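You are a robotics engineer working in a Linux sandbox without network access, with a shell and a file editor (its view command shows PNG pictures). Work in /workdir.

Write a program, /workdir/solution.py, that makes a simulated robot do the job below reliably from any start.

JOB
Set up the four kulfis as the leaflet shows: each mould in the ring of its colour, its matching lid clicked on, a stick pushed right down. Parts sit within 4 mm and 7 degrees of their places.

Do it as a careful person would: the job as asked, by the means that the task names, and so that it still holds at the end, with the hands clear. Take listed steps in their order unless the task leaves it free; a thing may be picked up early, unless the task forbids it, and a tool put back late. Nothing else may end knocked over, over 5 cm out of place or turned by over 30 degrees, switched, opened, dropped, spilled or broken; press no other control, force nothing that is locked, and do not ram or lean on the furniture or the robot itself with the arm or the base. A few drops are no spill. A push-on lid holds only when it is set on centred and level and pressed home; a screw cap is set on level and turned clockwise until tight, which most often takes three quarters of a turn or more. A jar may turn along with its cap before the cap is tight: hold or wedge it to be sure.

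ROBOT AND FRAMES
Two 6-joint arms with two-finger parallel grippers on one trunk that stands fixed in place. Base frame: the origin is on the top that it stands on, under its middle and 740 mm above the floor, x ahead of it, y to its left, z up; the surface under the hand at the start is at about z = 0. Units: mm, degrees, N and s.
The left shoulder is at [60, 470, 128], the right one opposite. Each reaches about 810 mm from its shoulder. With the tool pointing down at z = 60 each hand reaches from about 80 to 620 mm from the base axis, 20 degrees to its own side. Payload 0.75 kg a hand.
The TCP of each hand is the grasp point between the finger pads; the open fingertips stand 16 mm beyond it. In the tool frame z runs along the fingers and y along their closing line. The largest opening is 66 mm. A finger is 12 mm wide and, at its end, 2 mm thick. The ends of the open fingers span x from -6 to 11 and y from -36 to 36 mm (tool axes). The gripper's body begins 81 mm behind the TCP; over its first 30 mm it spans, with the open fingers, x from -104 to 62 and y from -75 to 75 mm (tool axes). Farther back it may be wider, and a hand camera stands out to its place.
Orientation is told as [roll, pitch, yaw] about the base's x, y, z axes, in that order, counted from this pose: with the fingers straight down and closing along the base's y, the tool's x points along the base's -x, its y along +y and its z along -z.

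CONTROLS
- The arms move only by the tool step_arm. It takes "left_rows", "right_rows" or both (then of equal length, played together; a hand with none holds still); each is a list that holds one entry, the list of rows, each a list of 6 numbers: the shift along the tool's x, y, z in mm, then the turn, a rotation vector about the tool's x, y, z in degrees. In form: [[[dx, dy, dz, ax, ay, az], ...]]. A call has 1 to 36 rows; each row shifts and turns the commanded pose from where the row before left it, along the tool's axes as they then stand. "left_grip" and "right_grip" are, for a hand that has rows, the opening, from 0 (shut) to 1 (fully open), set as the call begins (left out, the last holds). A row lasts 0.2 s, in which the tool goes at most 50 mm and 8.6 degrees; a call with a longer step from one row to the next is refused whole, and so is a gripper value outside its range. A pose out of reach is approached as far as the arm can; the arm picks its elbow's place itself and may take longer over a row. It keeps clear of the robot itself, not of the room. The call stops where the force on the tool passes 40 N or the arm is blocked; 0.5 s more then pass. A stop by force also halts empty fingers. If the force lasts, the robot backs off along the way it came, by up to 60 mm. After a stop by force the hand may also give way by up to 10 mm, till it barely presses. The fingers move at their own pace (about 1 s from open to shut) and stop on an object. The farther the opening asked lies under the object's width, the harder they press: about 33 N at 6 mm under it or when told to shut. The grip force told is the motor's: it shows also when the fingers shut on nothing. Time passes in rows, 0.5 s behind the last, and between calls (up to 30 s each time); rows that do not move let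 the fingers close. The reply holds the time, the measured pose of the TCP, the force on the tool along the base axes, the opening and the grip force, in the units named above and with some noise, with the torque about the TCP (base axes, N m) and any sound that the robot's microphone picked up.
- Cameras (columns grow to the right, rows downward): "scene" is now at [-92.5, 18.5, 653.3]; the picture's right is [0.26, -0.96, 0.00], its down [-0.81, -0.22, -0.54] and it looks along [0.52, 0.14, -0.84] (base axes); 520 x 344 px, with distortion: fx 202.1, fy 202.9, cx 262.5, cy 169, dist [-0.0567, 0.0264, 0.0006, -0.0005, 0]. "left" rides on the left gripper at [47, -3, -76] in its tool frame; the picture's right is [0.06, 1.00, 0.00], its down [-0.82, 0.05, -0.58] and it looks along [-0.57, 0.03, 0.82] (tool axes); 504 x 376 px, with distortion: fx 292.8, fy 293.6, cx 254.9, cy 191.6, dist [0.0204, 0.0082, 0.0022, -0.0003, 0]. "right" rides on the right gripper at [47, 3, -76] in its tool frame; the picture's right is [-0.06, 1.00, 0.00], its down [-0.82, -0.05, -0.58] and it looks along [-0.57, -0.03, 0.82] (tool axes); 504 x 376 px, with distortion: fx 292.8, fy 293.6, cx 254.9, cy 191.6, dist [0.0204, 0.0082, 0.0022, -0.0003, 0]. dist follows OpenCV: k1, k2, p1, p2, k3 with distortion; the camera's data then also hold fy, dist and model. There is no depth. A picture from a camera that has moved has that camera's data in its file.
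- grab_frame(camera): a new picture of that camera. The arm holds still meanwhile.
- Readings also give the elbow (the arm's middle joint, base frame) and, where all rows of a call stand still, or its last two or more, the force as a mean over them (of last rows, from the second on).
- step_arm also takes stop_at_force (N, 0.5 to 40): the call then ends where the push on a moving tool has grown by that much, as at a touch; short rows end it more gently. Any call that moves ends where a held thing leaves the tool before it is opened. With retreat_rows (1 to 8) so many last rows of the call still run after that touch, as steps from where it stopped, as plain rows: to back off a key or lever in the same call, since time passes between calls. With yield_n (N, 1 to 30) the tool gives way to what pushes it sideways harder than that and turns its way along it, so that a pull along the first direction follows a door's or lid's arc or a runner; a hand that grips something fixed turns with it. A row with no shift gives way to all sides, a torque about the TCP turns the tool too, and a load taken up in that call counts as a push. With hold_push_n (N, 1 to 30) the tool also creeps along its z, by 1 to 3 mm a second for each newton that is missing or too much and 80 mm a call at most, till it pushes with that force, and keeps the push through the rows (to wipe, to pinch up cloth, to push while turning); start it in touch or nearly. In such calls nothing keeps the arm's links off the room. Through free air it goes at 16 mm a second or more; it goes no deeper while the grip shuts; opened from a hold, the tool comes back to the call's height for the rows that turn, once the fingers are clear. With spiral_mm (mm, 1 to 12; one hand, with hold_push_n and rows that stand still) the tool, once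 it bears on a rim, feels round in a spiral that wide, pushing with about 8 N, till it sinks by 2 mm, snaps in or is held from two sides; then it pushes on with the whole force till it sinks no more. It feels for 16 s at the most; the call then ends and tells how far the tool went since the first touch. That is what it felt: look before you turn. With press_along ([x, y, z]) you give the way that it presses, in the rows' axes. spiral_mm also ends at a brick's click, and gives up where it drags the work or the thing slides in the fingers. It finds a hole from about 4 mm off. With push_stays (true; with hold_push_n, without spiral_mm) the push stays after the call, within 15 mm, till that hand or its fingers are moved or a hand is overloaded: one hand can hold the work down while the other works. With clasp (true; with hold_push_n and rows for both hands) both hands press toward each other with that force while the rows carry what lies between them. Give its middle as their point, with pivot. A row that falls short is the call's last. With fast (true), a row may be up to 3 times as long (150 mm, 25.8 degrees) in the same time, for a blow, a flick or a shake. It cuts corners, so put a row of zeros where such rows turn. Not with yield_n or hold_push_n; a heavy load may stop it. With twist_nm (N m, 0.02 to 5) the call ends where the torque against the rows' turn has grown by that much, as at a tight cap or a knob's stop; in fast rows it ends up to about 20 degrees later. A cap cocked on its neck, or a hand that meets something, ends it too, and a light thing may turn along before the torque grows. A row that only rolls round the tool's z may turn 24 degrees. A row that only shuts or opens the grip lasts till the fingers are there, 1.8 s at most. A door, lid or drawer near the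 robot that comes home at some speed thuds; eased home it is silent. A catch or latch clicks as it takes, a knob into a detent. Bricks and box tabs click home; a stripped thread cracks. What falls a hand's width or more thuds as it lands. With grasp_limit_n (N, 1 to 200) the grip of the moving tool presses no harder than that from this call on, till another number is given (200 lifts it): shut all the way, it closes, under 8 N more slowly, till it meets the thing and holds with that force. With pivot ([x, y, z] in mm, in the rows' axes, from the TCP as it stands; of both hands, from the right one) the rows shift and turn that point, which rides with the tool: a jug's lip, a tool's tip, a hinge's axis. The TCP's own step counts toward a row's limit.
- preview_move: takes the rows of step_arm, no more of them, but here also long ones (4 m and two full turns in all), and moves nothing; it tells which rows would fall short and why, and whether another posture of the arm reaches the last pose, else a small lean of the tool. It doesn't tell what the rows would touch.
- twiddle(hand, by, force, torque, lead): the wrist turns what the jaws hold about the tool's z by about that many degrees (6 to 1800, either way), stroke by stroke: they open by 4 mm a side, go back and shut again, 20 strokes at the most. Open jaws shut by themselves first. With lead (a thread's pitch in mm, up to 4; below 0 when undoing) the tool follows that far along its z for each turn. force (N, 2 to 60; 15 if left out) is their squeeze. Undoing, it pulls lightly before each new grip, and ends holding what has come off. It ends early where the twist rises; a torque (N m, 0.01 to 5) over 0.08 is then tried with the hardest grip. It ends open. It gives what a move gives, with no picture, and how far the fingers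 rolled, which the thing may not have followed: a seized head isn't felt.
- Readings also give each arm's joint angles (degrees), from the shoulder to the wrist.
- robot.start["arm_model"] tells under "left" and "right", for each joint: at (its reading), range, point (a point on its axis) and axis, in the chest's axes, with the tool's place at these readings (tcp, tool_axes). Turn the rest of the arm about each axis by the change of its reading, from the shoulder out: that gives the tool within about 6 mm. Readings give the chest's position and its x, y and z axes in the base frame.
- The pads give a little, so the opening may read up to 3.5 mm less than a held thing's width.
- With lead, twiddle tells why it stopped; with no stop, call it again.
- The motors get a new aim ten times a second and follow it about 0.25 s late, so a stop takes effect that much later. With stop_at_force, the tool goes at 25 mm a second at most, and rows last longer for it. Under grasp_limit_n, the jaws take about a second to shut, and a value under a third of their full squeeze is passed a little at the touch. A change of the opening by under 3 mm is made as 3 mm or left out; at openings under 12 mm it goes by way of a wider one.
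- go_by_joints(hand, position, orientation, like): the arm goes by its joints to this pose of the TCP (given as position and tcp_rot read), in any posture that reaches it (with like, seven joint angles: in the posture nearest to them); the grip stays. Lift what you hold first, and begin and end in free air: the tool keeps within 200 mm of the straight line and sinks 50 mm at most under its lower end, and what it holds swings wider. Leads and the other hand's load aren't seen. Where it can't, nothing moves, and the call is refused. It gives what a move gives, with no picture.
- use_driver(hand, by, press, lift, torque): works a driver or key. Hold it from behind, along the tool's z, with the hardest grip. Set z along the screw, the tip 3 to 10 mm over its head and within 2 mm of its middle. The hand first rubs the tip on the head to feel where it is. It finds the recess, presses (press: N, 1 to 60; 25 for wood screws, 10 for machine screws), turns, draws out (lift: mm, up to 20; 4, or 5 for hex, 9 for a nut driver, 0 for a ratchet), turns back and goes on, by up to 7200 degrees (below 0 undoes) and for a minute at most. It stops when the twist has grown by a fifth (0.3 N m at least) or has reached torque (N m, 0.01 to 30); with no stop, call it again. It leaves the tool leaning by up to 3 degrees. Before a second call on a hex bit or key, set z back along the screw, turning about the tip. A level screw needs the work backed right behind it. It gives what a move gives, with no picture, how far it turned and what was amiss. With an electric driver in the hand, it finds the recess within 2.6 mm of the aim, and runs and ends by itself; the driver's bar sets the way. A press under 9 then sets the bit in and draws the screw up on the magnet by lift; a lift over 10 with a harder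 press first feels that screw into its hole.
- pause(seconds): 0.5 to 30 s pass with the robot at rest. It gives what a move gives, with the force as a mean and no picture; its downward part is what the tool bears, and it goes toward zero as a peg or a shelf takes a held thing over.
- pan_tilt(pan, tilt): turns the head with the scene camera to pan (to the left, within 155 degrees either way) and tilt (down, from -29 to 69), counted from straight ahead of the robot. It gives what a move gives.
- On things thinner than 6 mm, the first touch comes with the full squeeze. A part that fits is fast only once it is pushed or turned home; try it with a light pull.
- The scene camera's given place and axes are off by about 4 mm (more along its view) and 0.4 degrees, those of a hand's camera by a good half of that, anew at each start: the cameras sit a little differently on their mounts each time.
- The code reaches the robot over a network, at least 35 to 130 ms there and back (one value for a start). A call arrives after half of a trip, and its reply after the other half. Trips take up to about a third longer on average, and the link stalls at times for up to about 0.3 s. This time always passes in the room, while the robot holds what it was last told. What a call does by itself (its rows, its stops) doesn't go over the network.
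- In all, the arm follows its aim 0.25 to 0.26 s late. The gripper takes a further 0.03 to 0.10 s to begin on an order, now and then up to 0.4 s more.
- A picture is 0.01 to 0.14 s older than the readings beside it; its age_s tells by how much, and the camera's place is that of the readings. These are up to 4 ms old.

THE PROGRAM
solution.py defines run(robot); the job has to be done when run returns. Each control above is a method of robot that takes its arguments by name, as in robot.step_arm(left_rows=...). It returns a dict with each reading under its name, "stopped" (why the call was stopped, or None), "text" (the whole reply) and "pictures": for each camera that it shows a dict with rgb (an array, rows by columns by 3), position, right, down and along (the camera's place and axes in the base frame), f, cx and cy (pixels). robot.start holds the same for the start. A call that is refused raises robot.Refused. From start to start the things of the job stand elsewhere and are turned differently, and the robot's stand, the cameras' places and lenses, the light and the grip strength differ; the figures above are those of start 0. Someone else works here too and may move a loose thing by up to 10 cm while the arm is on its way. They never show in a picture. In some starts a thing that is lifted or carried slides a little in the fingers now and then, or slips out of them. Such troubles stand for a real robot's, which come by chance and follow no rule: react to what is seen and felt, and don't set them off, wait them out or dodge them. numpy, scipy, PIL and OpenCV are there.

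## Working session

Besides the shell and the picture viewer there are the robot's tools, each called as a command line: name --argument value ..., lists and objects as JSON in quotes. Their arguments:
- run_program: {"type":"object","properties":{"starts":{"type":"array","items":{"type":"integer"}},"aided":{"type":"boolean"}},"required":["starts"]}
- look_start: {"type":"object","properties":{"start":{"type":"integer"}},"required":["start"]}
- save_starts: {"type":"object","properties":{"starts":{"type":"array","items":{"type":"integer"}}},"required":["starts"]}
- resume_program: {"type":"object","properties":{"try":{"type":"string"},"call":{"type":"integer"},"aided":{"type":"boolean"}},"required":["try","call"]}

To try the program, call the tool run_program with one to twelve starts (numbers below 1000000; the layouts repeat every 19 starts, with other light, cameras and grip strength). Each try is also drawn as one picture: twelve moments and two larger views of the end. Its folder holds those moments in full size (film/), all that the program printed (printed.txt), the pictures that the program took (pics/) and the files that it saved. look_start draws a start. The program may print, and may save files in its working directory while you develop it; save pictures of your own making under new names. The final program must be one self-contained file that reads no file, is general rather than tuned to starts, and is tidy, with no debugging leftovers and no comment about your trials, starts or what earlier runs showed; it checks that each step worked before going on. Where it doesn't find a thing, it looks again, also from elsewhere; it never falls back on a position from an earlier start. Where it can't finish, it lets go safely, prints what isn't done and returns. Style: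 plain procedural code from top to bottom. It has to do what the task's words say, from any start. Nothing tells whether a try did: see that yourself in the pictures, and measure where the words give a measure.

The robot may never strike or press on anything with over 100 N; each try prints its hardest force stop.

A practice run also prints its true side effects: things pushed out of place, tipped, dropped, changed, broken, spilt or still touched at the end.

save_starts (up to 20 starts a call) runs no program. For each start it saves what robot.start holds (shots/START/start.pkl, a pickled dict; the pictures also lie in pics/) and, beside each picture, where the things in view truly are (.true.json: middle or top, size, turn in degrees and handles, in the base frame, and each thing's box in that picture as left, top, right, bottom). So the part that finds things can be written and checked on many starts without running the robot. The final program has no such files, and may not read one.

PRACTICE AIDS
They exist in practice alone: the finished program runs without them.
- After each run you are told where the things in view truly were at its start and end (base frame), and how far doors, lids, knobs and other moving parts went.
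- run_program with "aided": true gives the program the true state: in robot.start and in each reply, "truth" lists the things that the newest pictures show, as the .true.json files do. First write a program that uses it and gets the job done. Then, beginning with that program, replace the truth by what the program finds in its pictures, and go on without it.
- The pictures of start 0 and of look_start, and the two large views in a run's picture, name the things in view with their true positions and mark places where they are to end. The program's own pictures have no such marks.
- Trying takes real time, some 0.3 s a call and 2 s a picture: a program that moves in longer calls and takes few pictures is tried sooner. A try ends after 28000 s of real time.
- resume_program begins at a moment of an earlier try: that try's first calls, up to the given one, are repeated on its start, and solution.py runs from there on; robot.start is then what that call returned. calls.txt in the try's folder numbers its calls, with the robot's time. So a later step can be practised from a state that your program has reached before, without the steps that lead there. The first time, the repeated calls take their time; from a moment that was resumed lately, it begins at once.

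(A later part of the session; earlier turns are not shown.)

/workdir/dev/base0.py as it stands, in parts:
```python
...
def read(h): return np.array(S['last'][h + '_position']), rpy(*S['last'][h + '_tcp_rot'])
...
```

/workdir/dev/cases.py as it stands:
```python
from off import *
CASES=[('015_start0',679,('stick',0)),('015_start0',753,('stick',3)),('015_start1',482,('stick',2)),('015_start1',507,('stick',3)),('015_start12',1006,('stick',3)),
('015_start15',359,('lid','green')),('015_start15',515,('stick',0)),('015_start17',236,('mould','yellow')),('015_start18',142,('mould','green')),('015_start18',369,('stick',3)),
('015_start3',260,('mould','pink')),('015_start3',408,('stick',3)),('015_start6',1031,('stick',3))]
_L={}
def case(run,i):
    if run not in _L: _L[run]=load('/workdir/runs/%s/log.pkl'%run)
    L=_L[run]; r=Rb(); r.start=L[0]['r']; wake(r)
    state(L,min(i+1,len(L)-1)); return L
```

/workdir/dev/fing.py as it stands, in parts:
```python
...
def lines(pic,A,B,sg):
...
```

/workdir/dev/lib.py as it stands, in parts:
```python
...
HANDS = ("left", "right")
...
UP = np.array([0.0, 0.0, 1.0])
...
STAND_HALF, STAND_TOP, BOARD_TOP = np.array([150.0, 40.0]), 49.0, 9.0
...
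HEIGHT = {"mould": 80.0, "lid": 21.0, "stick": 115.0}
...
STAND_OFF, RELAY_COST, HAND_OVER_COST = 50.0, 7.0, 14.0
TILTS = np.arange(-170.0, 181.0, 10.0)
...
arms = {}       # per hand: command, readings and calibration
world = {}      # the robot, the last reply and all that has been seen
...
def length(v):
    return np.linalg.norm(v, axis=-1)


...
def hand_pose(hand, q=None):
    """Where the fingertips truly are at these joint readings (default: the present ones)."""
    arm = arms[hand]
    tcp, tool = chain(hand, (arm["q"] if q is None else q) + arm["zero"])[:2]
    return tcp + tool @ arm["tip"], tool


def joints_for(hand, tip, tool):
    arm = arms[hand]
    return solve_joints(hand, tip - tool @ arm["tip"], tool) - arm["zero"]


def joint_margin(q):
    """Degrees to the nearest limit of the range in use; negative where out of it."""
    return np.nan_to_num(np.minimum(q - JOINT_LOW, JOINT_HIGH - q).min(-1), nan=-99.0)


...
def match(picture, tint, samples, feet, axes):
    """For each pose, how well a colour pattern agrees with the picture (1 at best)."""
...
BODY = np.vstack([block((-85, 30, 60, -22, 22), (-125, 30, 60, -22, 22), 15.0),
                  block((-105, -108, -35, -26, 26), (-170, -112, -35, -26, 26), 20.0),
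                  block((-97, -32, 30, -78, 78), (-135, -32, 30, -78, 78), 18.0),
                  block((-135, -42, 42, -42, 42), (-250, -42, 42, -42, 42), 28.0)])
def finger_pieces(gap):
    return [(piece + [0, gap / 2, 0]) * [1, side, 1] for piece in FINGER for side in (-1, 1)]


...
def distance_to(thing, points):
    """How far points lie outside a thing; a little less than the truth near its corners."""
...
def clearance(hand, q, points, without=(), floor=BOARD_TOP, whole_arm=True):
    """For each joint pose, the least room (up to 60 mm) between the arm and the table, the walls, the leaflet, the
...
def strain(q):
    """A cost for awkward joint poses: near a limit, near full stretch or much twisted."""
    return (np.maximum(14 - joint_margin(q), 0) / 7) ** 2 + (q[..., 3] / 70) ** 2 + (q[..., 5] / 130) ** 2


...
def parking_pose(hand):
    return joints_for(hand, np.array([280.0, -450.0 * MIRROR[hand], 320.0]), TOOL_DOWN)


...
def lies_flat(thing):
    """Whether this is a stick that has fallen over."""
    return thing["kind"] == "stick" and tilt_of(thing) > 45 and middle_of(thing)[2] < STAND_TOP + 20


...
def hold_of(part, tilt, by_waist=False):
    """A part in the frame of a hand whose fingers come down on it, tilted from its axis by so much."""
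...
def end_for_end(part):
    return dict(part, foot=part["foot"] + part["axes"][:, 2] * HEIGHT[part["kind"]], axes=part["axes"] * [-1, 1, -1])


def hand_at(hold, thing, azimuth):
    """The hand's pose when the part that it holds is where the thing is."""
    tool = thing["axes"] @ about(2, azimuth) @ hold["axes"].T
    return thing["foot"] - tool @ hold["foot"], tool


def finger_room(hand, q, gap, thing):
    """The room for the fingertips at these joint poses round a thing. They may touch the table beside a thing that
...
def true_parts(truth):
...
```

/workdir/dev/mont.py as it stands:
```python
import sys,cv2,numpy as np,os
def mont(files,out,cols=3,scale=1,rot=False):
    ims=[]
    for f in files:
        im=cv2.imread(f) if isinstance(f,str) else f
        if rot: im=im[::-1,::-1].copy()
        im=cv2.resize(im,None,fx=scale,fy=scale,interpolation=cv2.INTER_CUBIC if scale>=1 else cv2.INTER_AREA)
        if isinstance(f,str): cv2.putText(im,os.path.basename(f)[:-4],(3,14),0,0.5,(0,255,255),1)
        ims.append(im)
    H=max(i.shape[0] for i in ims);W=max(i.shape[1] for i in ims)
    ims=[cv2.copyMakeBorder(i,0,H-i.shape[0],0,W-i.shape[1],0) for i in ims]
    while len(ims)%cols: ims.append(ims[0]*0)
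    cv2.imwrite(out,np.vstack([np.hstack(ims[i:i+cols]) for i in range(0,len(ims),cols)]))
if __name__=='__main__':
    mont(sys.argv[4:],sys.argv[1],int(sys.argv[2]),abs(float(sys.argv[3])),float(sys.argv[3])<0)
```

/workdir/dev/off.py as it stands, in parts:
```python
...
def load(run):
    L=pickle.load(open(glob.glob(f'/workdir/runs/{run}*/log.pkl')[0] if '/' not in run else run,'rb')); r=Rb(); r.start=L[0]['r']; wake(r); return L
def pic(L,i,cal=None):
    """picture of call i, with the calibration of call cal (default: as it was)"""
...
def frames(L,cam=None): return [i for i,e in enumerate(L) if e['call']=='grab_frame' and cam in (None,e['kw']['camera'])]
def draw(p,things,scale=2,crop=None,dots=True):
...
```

```bash
cd /workdir && cat > dev/why.py <<'E'
from cases import *
def why(hand,part,by_waist=False):
    out=[]
    for tilt in TILTS:
        hold=hold_of(part,tilt,by_waist); az=np.arange(-180,180,7.5); gap=hold['width']+9
        tip,tool=hand_at(hold,part,az)
        above=(tip[:,2]+(tool[:,2]@BODY.T).min(1))>BOARD_TOP+6
        q=np.stack([joints_for(hand,tip+s,tool) for s in (0,-tool[...,2]*STAND_OFF,UP*40.)],1)
        lean=np.abs(tool[:,2,1])*lies_flat(part)
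        for i in np.flatnonzero(above&(lean<0.4)&(joint_margin(q).min(1)>0)):
            tight,own=finger_room(hand,q[i,:2],gap,part)
            wide=clearance(hand,q[i],np.vstack([BODY,*finger_pieces(gap)[2:]]),own).min()
            out.append((min(tight-2.5,wide-6),tilt,az[i],round(np.degrees(np.arcsin(lean[i]))),round(tight,1),round(wide,1),round(joint_margin(q[i]).min()),round(strain(q[i]).max(),1)))
    out.sort(reverse=True); return len(out),[tuple(float(np.round(x,1)) for x in o) for o in out[:3]]
if __name__=='__main__':
  for run,i,name in [CASES[k] for k in (1,3,5,6,7,8,10)]:
    L=case(run,i); part=L[i+1]['parts'].get(name) or L[i]['parts'].get(name)
    world['parts'][name]=part
    for h in HANDS: arms[h]['q']=parking_pose(h); arms[h]['failed']=[]
    print(run,i,name,part['foot'],end_for_end(part)['foot'],'stand dist',distance_to(world['stand'],np.array([part['foot'],end_for_end(part)['foot']])),'leaflet',world['leaflet']['foot'])
    for h in HANDS:
        for lab,p,w in (('top',part,False),('end',end_for_end(part),False),('waist',part,True)):
            if lab=='end' and name[0]!='stick' or w and name[0]=='lid': continue
            r=why(h,p,w)
            if r[0]: print('   ',h,lab,*r)
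E
./py dev/why.py
```

```text
015_start0 753 ('stick', 3) [422.34   3.34   8.74] [457.84 112.73   8.81] stand dist [72.8  20.28] leaflet [539.53 185.44   0.  ]
    left top 80 [(-3.3, 80.0, 15.0, 15.0, -0.8, 3.2, 6.0, 2.0), (-3.3, -80.0, -165.0, 15.0, -0.8, 3.8, 2.0, 3.0), (-4.3, 100.0, 0.0, 0.0, -0.5, 1.7, 16.0, 0.9)]
    left end 56 [(-2.0, -100.0, -7.5, 8.0, 0.5, 10.8, 2.0, 3.7), (-2.1, 90.0, -180.0, 0.0, 0.4, 8.3, 2.0, 3.0), (-2.1, -90.0, 0.0, 0.0, 0.4, 8.3, 7.0, 1.7)]
    left waist 70 [(-2.1, 90.0, 0.0, 0.0, 0.4, 7.9, 15.0, 0.8), (-2.1, -90.0, -180.0, 0.0, 0.4, 7.2, 14.0, 0.2), (-3.2, 100.0, 0.0, 0.0, -0.7, 7.1, 6.0, 2.2)]
    right top 16 [(-2.7, 130.0, 22.5, 23.0, -0.2, 11.6, 3.0, 2.9), (-3.3, 130.0, 15.0, 15.0, -0.8, 15.2, 7.0, 1.5), (-3.5, -120.0, -172.5, 8.0, -1.0, 5.1, 2.0, 4.6)]
    right end 37 [(-1.9, -50.0, -15.0, 15.0, 0.6, 4.2, 20.0, 0.7), (-1.9, -60.0, -22.5, 23.0, 0.6, 4.8, 16.0, 0.4), (-2.1, 60.0, 157.5, 23.0, 0.6, 3.9, 17.0, 1.5)]
    right waist 27 [(-3.0, 130.0, 22.5, 23.0, -0.5, 11.6, 12.0, 0.6), (-3.1, 120.0, 22.5, 23.0, -0.6, 20.1, 5.0, 1.9), (-3.1, -120.0, -157.5, 23.0, -0.6, 19.1, 7.0, 2.5)]
015_start1 507 ('stick', 3) [532.71 -36.47   6.03] [477.62  64.47   6.01] stand dist [120.77   7.88] leaflet [529.27 180.07   0.  ]
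    left top 46 [(-2.2, 90.0, -7.5, 7.0, 2.2, 3.8, 2.0, 4.5), (-2.6, 90.0, -15.0, 15.0, 1.2, 3.4, 2.0, 4.6), (-10.0, 80.0, 7.5, 8.0, -1.4, -4.0, 12.0, 1.5)]
    left end 21 [(-5.2, 120.0, -172.5, 7.0, 2.9, 0.8, 11.0, 0.3), (-5.4, 120.0, -180.0, 0.0, 5.5, 0.6, 9.0, 0.6), (-6.4, 120.0, -165.0, 15.0, -0.6, -0.4, 12.0, 0.1)]
    left waist 32 [(-1.6, -80.0, 157.5, 22.0, 7.0, 4.4, 4.0, 2.0), (-9.8, 70.0, 0.0, 0.0, 9.3, -3.8, 12.0, 1.5), (-10.5, -70.0, 165.0, 15.0, 7.1, -4.5, 14.0, 0.0)]
    right top 10 [(3.8, 110.0, -22.5, 22.0, 6.3, 14.2, 8.0, 1.1), (2.5, 100.0, -22.5, 22.0, 6.9, 8.5, 5.0, 1.8), (0.8, -120.0, 157.5, 22.0, 5.8, 6.8, 9.0, 1.2)]
    right end 18 [(-7.6, -70.0, 22.5, 22.0, -5.1, -1.1, 14.0, 0.6), (-7.8, 60.0, -157.5, 22.0, -5.2, -1.8, 13.0, 0.6), (-7.9, 70.0, -157.5, 22.0, -5.4, -0.2, 14.0, 0.6)]
    right waist 14 [(0.9, 90.0, -22.5, 22.0, 7.8, 6.9, 6.0, 1.4), (0.5, -90.0, 157.5, 22.0, 7.8, 6.5, 8.0, 1.6), (-1.2, -100.0, 157.5, 22.0, 1.3, 5.7, 11.0, 0.9)]
015_start15 359 ('lid', 'green') [369.55  16.23   9.93] [369.43  11.48  30.39] stand dist [ 6.17 10.92] leaflet [477.2  174.27   0.  ]
    left top 211 [(-1.2, -10.0, 90.0, 0.0, 1.3, 9.5, 17.0, 1.3), (-1.6, 10.0, -90.0, 0.0, 0.9, 6.9, 14.0, 0.1), (-2.6, -10.0, 97.5, 0.0, -0.1, 7.6, 14.0, 1.4)]
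    right top 306 [(-0.4, 0.0, 97.5, 0.0, 2.1, 7.1, 22.0, 0.1), (-0.8, 0.0, -82.5, 0.0, 2.1, 5.2, 23.0, 1.1), (-1.2, -10.0, 90.0, 0.0, 1.3, 9.5, 14.0, 0.1)]
015_start15 515 ('stick', 0) [493.68 -38.8    6.06] [382.18 -10.64   5.97] stand dist [64.89 33.47] leaflet [477.2  174.27   0.  ]
    left top 51 [(-2.0, 70.0, -15.0, 15.0, 0.5, 6.7, 10.0, 1.4), (-2.2, -80.0, 172.5, 7.0, 0.3, 8.5, 6.0, 1.4), (-2.5, -70.0, 165.0, 15.0, 0.4, 3.5, 9.0, 0.8)]
    left end 24 [(-11.0, 110.0, 172.5, 8.0, -0.3, -5.0, 7.0, 1.1), (-11.5, -110.0, -7.5, 8.0, -0.1, -5.5, 9.0, 1.7), (-11.8, -110.0, -15.0, 15.0, 1.0, -5.8, 13.0, 1.2)]
    left waist 38 [(-15.2, 90.0, 22.5, 23.0, -12.7, -6.7, 10.0, 1.8), (-15.8, -70.0, 172.5, 7.0, -13.3, -0.7, 4.0, 2.3), (-15.9, 70.0, -7.5, 7.0, -13.4, -1.4, 7.0, 2.2)]
    right top 64 [(-0.3, 90.0, -7.5, 7.0, 2.2, 8.4, 20.0, 0.8), (-0.3, -90.0, 172.5, 7.0, 2.2, 8.2, 19.0, 0.3), (-0.9, 80.0, -15.0, 15.0, 1.6, 12.3, 27.0, 0.7)]
    right end 44 [(-5.0, -100.0, 0.0, 0.0, 1.8, 1.0, 7.0, 1.9), (-5.1, -80.0, 22.5, 22.0, 2.5, 0.9, 15.0, 1.2), (-5.4, -90.0, 22.5, 22.0, 2.8, 0.6, 20.0, 1.1)]
    right waist 54 [(-15.4, 80.0, -15.0, 15.0, -12.9, -1.2, 24.0, 0.8), (-15.5, 90.0, -15.0, 15.0, -13.0, -0.0, 21.0, 0.9), (-15.5, -90.0, 165.0, 15.0, -13.0, -0.2, 20.0, 0.2)]
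015_start17 236 ('mould', 'yellow') [176.33 528.74  16.81] [116.19 580.91  24.66] stand dist [313.01 391.98] leaflet [469.07 256.37   0.  ]
    left top 63 [(-8.7, 90.0, 45.0, 0.0, -6.2, 4.6, 11.0, 0.7), (-8.7, -90.0, -135.0, 0.0, -6.2, 4.6, 11.0, 0.6), (-9.3, 100.0, 45.0, 0.0, -6.8, 2.2, 11.0, 0.8)]
    left waist 50 [(-14.3, 90.0, 45.0, 0.0, -11.8, 4.7, 12.0, 0.7), (-14.3, -90.0, -135.0, 0.0, -11.8, 4.9, 12.0, 0.5), (-14.4, 80.0, 45.0, 0.0, -11.9, 6.2, 11.0, 0.8)]
015_start18 142 ('mould', 'green') [389.8  164.97  14.06] [310.35 168.92  22.58] stand dist [12.56 21.87] leaflet [531.44  38.96   0.  ]
    left top 170 [(-11.5, 80.0, 45.0, 0.0, -9.0, 6.7, 6.0, 3.9), (-11.5, -80.0, -135.0, 0.0, -9.0, 6.7, 16.0, 1.3), (-11.9, 70.0, 45.0, 0.0, -9.4, 4.0, 6.0, 4.2)]
    left waist 154 [(-13.9, 80.0, 45.0, 0.0, -11.4, 4.7, 5.0, 4.3), (-13.9, -80.0, -135.0, 0.0, -11.4, 4.6, 20.0, 1.1), (-14.5, -90.0, -135.0, 0.0, -12.0, 2.7, 31.0, 0.8)]
    right top 28 [(-29.8, -60.0, 150.0, 0.0, -27.3, -23.1, 6.0, 1.9), (-30.1, 60.0, -30.0, 0.0, -27.6, -22.4, 6.0, 1.8), (-30.3, 80.0, -30.0, 0.0, -27.8, -14.2, 2.0, 3.6)]
    right waist 12 [(-36.6, -80.0, 142.5, 0.0, -34.1, -25.9, 2.0, 3.1), (-36.7, -70.0, 142.5, 0.0, -34.2, -29.5, 6.0, 1.7), (-36.8, 80.0, -37.5, 0.0, -34.3, -25.8, 3.0, 3.2)]
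015_start3 260 ('mould', 'pink') [123.03 177.11  15.83] [198.19 203.71  22.44] stand dist [25.04 29.93] leaflet [495.17  88.3    0.  ]
    left top 169 [(-5.8, 60.0, -37.5, 0.0, -3.3, 7.2, 4.0, 3.4), (-6.0, 50.0, -37.5, 0.0, -3.5, 2.0, 9.0, 1.5), (-6.5, 60.0, -30.0, 0.0, -4.0, 15.6, 7.0, 1.7)]
    left waist 160 [(-11.6, -120.0, 150.0, 0.0, -9.1, 6.6, 7.0, 1.9), (-11.8, -110.0, 150.0, 0.0, -9.3, 13.0, 3.0, 3.3), (-11.9, 120.0, -22.5, 0.0, -9.4, 13.9, 0.0, 6.2)]
    right top 32 [(-27.0, -100.0, -157.5, 0.0, -24.5, -13.9, 4.0, 2.8), (-28.1, 130.0, 15.0, 0.0, -22.2, -22.1, 4.0, 2.9), (-28.9, 120.0, 22.5, 0.0, -26.4, -16.3, 10.0, 1.1)]
    right waist 40 [(-17.8, 110.0, 30.0, 0.0, -12.2, -11.8, 15.0, 0.5), (-18.4, 100.0, 22.5, 0.0, -15.9, -6.0, 10.0, 0.6), (-18.7, 110.0, 22.5, 0.0, -12.0, -12.7, 13.0, 0.5)]
```

```bash
cd /workdir && grep -B2 "NO APPROACH" runs/015_*/log.txt | grep -v "^--" | sed 's/runs.015_//; s/.log.txt//' | grep -v "NO APPROACH\|ways" | cut -c1-150
```

```text
start0-#493 t926 meeting 2.874317090882267 [ 39.18  31.46  85.28 100.29  81.42  55.89] -20.0
start0-#502 t948   pick look 50.0 [0. 0. 0.] tilt 66.1 0.00 0
start0-#511 t963   pick look 50.0 [0. 0. 0.] tilt 65.9 0.00 0
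start10-#310 t577 route ('lid', 'yellow') [ 267.23 -227.24    9.68] tilt 0 1.9 right -40  seat None
start10-#313 t583   pick look 50.0 [ 7.11 -3.85  3.75] tilt 2.1 0.07 134
start10-#568 t1068 ===== ('stick', 2) yellow
start10-#573 t1082   pick look 50.0 [5.11 5.75 0.  ] tilt 0.1 0.14 73
start12-#1139 t2049   pick look 50.0 [-2.97  1.72  0.  ] tilt 0.4 0.64 44
start12-#1141 t2051   pick look 18.0 [-0.38  0.48  0.  ] tilt 0.6 0.58 43
start14-#617 t1110   pick look 50.0 [ 1.72  5.44 -0.01] tilt 89.3 0.66 41
start14-#619 t1112   pick look 18.0 [-0.16 -0.81 -0.  ] tilt 89.3 0.56 41
start14-#623 t1119 route ('stick', 1) [ 154.68 -232.62    6.01] tilt 89 6.0 right 80  seat None
start3-#575 t1028 route ('stick', 1) [ 414.06 -210.14   -2.92] tilt 90 3.7 right -60  seat None
start3-#578 t1035   pick look 50.0 [0. 0. 0.] tilt 90.0 0.00 40
start3-#582 t1043 route ('stick', 1) [ 414.06 -210.14   -2.92] tilt 90 4.9 right 60  seat None
start3-#585 t1050   pick look 50.0 [0. 0. 0.] tilt 90.0 0.00 83
start3-#592 t1064   pick look 50.0 [-4.79  2.31 -0.  ] tilt 90.0 0.98 41
start3-#594 t1066   pick look 18.0 [0.45 1.67 0.01] tilt 90.0 1.00 39
start3-#605 t1084   pick look 50.0 [ 2.5  -7.68  0.13] tilt 90.0 0.71 83
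start3-#607 t1086   pick look 18.0 [ 2.66 -2.4   0.18] tilt 90.1 0.66 83
start3-#615 t1096 route ('stick', 1) [ 419.94 -236.83   -2.27] tilt 90 9.6 right -60  seat None
start3-#618 t1104   pick look 50.0 [0. 0. 0.] tilt 90.2 0.00 48
start6-#891 t1586   pick look 50.0 [0.44 0.12 2.19] tilt 179.6 0.63 152
start6-#893 t1588   pick look 18.0 [-0.11 -0.14 -0.74] tilt 177.0 0.49 148
start6-#1120 t1969 route ('stick', 0) [ 521.18 -277.51    6.08] tilt 90 4.3 right 70  seat None
start6-#1123 t1974   pick look 50.0 [ -1.44 -14.83  -0.04] tilt 90.0 0.19 83
```

```bash
cd /workdir && ./py - <<'E'
from cases import *
import re,glob
ims=[]
for f in sorted(glob.glob('runs/015_*/log.txt')):
    run=f.split('/')[1]; lines=open(f).read().split('\n')
    idx=[k for k,l in enumerate(lines) if 'NO APPROACH' in l and 'pick look' in lines[k-1]]
    if not idx: continue
    L=load('/workdir/runs/%s/log.pkl'%run)
    for k in idx:
        i=int(re.match(r'#(\d+)',lines[k-1]).group(1))
        p=pic(L,i); tip=hand_pose(p['camera'])[0]
        part=min(L[i]['parts'].values(),key=lambda t:distance_to(t,tip))
        ims.append(draw(p,[part],1))
print(len(ims)); mont(ims[:16],'v/a.png',4,1)
E
```

```text
13
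```

View /workdir/v/a.png

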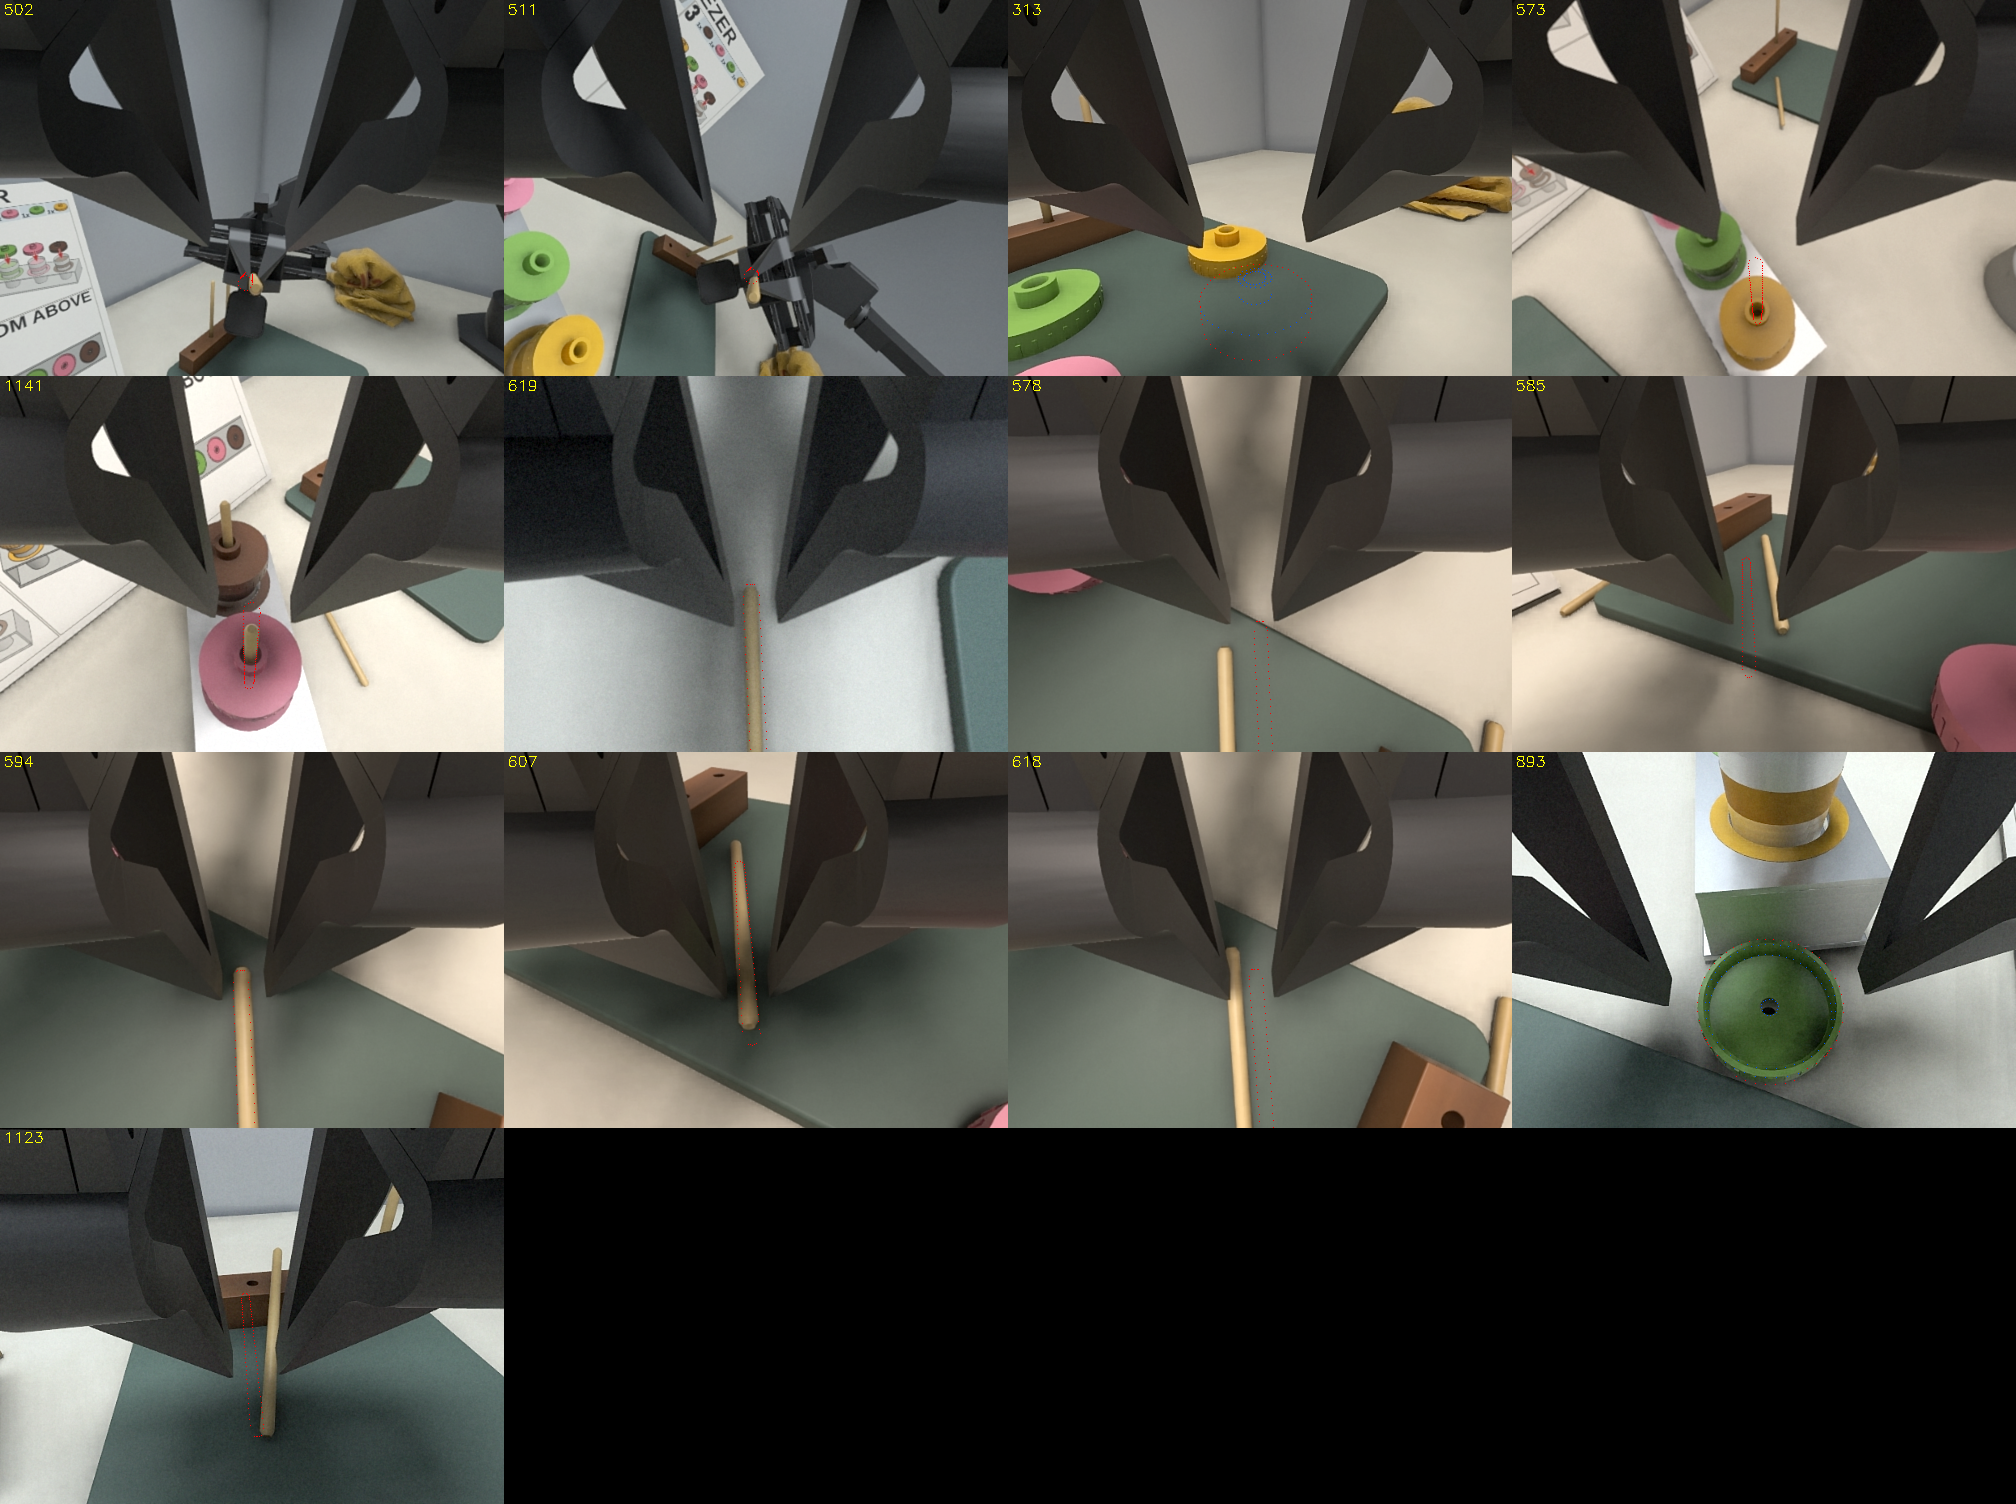

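```bash
cd /workdir && sed -n '/#540 t/,/#590 t/p' runs/015_start10/log.txt | cut -c1-170 | head -50; grep -n "^#5[4-7][0-9]" runs/015_start10/log.txt | cut -c1-170 | tail -32;  grep -n "^#11[2-5][0-9]" runs/015_start12/log.txt | cut -c1-170 | tail -22
```

```text
298:#543 t1026 FOUND ('stick', 2) [ 514.96 -291.34    6.01] tilt 90 0.81 52 true [([415.0, 95.0, 77.0], 180), ([369.0, -118.0, 12.0], 90)]
299:#549 t1036 FOUND ('stick', 2) [ 442.86 -287.2    67.29] tilt 0 0.80 60 true [([415.0, 95.0, 77.0], 180), ([369.0, -118.0, 12.0], 90)]
300:#553 t1042 route ('stick', 2) [ 437.92 -273.76    5.35] tilt 1 2.4 right -40  seat None
301:#556 t1047   pick look 50.0 [3.23 2.98 0.2 ] tilt 0.7 1.00 54
302:#558 t1049   pick look 18.0 [-0.09  0.42 -1.36] tilt 0.5 0.96 54
303:#561 t1054   gripped 4.5 [ 1.25  0.   -0.39]
304:#565 t1065   anchor ('lid', 'yellow') [ 2.14 -1.11 -0.57] 0.8848167539267016 135 sight [-0.24 -0.82 -0.52] 191
305:#565 t1065   held [-0.96  4.85 -3.09] [-0.23  0.78] 0.97 61
306:#565 t1065   joint [-1.15  4.84 -3.03] [-0.23  0.71] 0.97
307:#566 t1067 LOST ('stick', 2) 0.0
308:#566 t1067 NOT IN 75.0
309:#568 t1068   anchor ('lid', 'yellow') [ 2.11 -0.98 -0.75] 0.7790055248618785 127 sight [-0.22 -0.76 -0.61] 210
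310:#568 t1068   inspect ('stick', 2) [ 0.74 -1.64 60.73] tilt 1.0 0.85 68
311:#568 t1068 ===== ('stick', 2) yellow
312:#573 t1082   pick look 50.0 [5.11 5.75 0.  ] tilt 0.1 0.14 73
313:#573 t1082 NO APPROACH 1
315:#577 t1092   anchor ('lid', 'yellow') [ 2.54 -3.01  0.35] 0.8961748633879781 129 sight [ 0.    0.83 -0.56] 281
316:#577 t1092   inspect ('stick', 2) [0. 0. 0.] tilt 0.0 0.00 28
351:#1120 t2015    down 100 [  0.33   0.27 100.2 ] F [0.6 0.  1.2]
352:#1121 t2016    down 96 [ 0.18  0.14 96.71] F [ 0.  -0.3  1.9]
353:#1122 t2017    down 91 [ 0.42 -0.7  91.01] F [0.5 1.  1.1]
354:#1123 t2019    down 70 [ 0.12  0.82 70.74] F [0.9 0.6 1.5]
355:#1124 t2021    down 45 [ 0.88 -0.48 45.09] F [0.1 0.5 1.3]
356:#1125 t2023    down 26 [-0.33 -0.68 25.77] F [-0.3 -0.1  1.6]
357:#1126 t2024    down 19 [ 0.27 -0.29 19.71] F [ 0.  -1.   1.9]
358:#1127 t2026    press 6.0 [-0.15  0.39 -0.05] F [-1.1 -1.5  5.1] 
359:#1128 t2027    press 9.5 [-0.13  0.32 -0.08] F [-0.1 -1.2  9. ] 
360:#1129 t2028    press 13.0 [-0.    0.46 -0.05] F [-2.1 -1.7 13.4] 
361:#1134 t2035   anchor ('lid', 'pink') [-4.23  2.02 -0.8 ] 0.7931034482758621 122 sight [ 0.64 -0.5  -0.58] 209
362:#1134 t2035   inspect ('stick', 0) [ 1.54 -1.47 21.95] tilt 0.3 0.83 42
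363:#1134 t2035 ===== ('stick', 0) pink
364:#1139 t2049   pick look 50.0 [-2.97  1.72  0.  ] tilt 0.4 0.64 44
365:#1141 t2051   pick look 18.0 [-0.38  0.48  0.  ] tilt 0.6 0.58 43
366:#1141 t2051 NO APPROACH 2
367:#1145 t2058   anchor ('lid', 'pink') [-3.79 -0.11 -0.43] 0.7472527472527473 127 sight [ 0.41  0.7  -0.58] 279
368:#1145 t2058   inspect ('stick', 0) [-0.26  0.93 -0.12] tilt 0.1 0.86 28
```

```bash
cd /workdir && ./py - <<'E'
from off import *
import re
rows=[]
for f in sorted(glob.glob('runs/015_*/log.pkl')):
    L=load('/workdir/'+f)
    F=frames(L); first=min(i for i,e in enumerate(L) if i and e['world']['sockets'])
    for i in F:
        if i+1>=len(L) or L[i]['kw']['camera']=='scene': continue
        new=[n for n in L[i+1]['parts'] if n not in L[i]['parts']]
        cam=L[i]['kw']['camera']; eye=np.array(L[i]['r']['pictures'][cam]['position'])
        T=true_parts(L[i]['r'].get('truth',[]))
        for n in new:
            p=L[i+1]['parts'][n]
            if 'support' not in p: continue
            c=p['foot']+p['axes'][:,2]*HEIGHT[p['kind']]/2
            err=min([length(c-np.array(t['t']['centre'])) for k,t in T.items() if k==n or k[0]==n[0]=='stick'] or [999])
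            rows.append((i<first,n[0],length(c-eye),err,p['support']))
for init in (True,False):
    for kind in ('mould','lid','stick'):
        r=[x for x in rows if x[0]==init and x[1]==kind]
        print(init,kind,'good',sorted(int(x[2]) for x in r if x[3]<30)[-14:],len([x for x in r if x[3]<30]),'bad',sorted(int(x[2]) for x in r if x[3]>=30))
E
```

```text
True mould good [344, 347, 347, 349, 353, 360, 363, 363, 366, 367, 375, 384, 390, 398] 47 bad [766]
True lid good [365, 369, 373, 375, 375, 377, 385, 388, 388, 401, 401, 511, 518, 598] 48 bad []
True stick good [362, 363, 367, 370, 371, 373, 377, 378, 389, 389, 392, 395, 417, 424] 48 bad []
False mould good [326, 331, 332, 332, 334, 342, 345, 348, 373, 378, 425, 484, 767, 863] 33 bad [647, 648, 673, 753, 756, 823, 825, 825, 828, 828, 830, 831, 831, 832, 832, 832, 835, 837, 850, 859, 886, 890, 907, 907, 916, 916, 928, 933, 938, 941, 942, 974, 976, 977, 978, 979, 979, 981, 981, 982, 983, 984, 989]
False lid good [338, 338, 339, 348, 349, 351, 356, 367, 369, 374, 394, 395, 424, 549] 25 bad [336, 380]
False stick good [384, 387, 396, 417, 431, 438, 441, 463, 468, 468, 483, 516, 529, 814] 39 bad [261, 272, 397, 400, 402, 450, 450, 452, 453, 467, 504, 741]
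```

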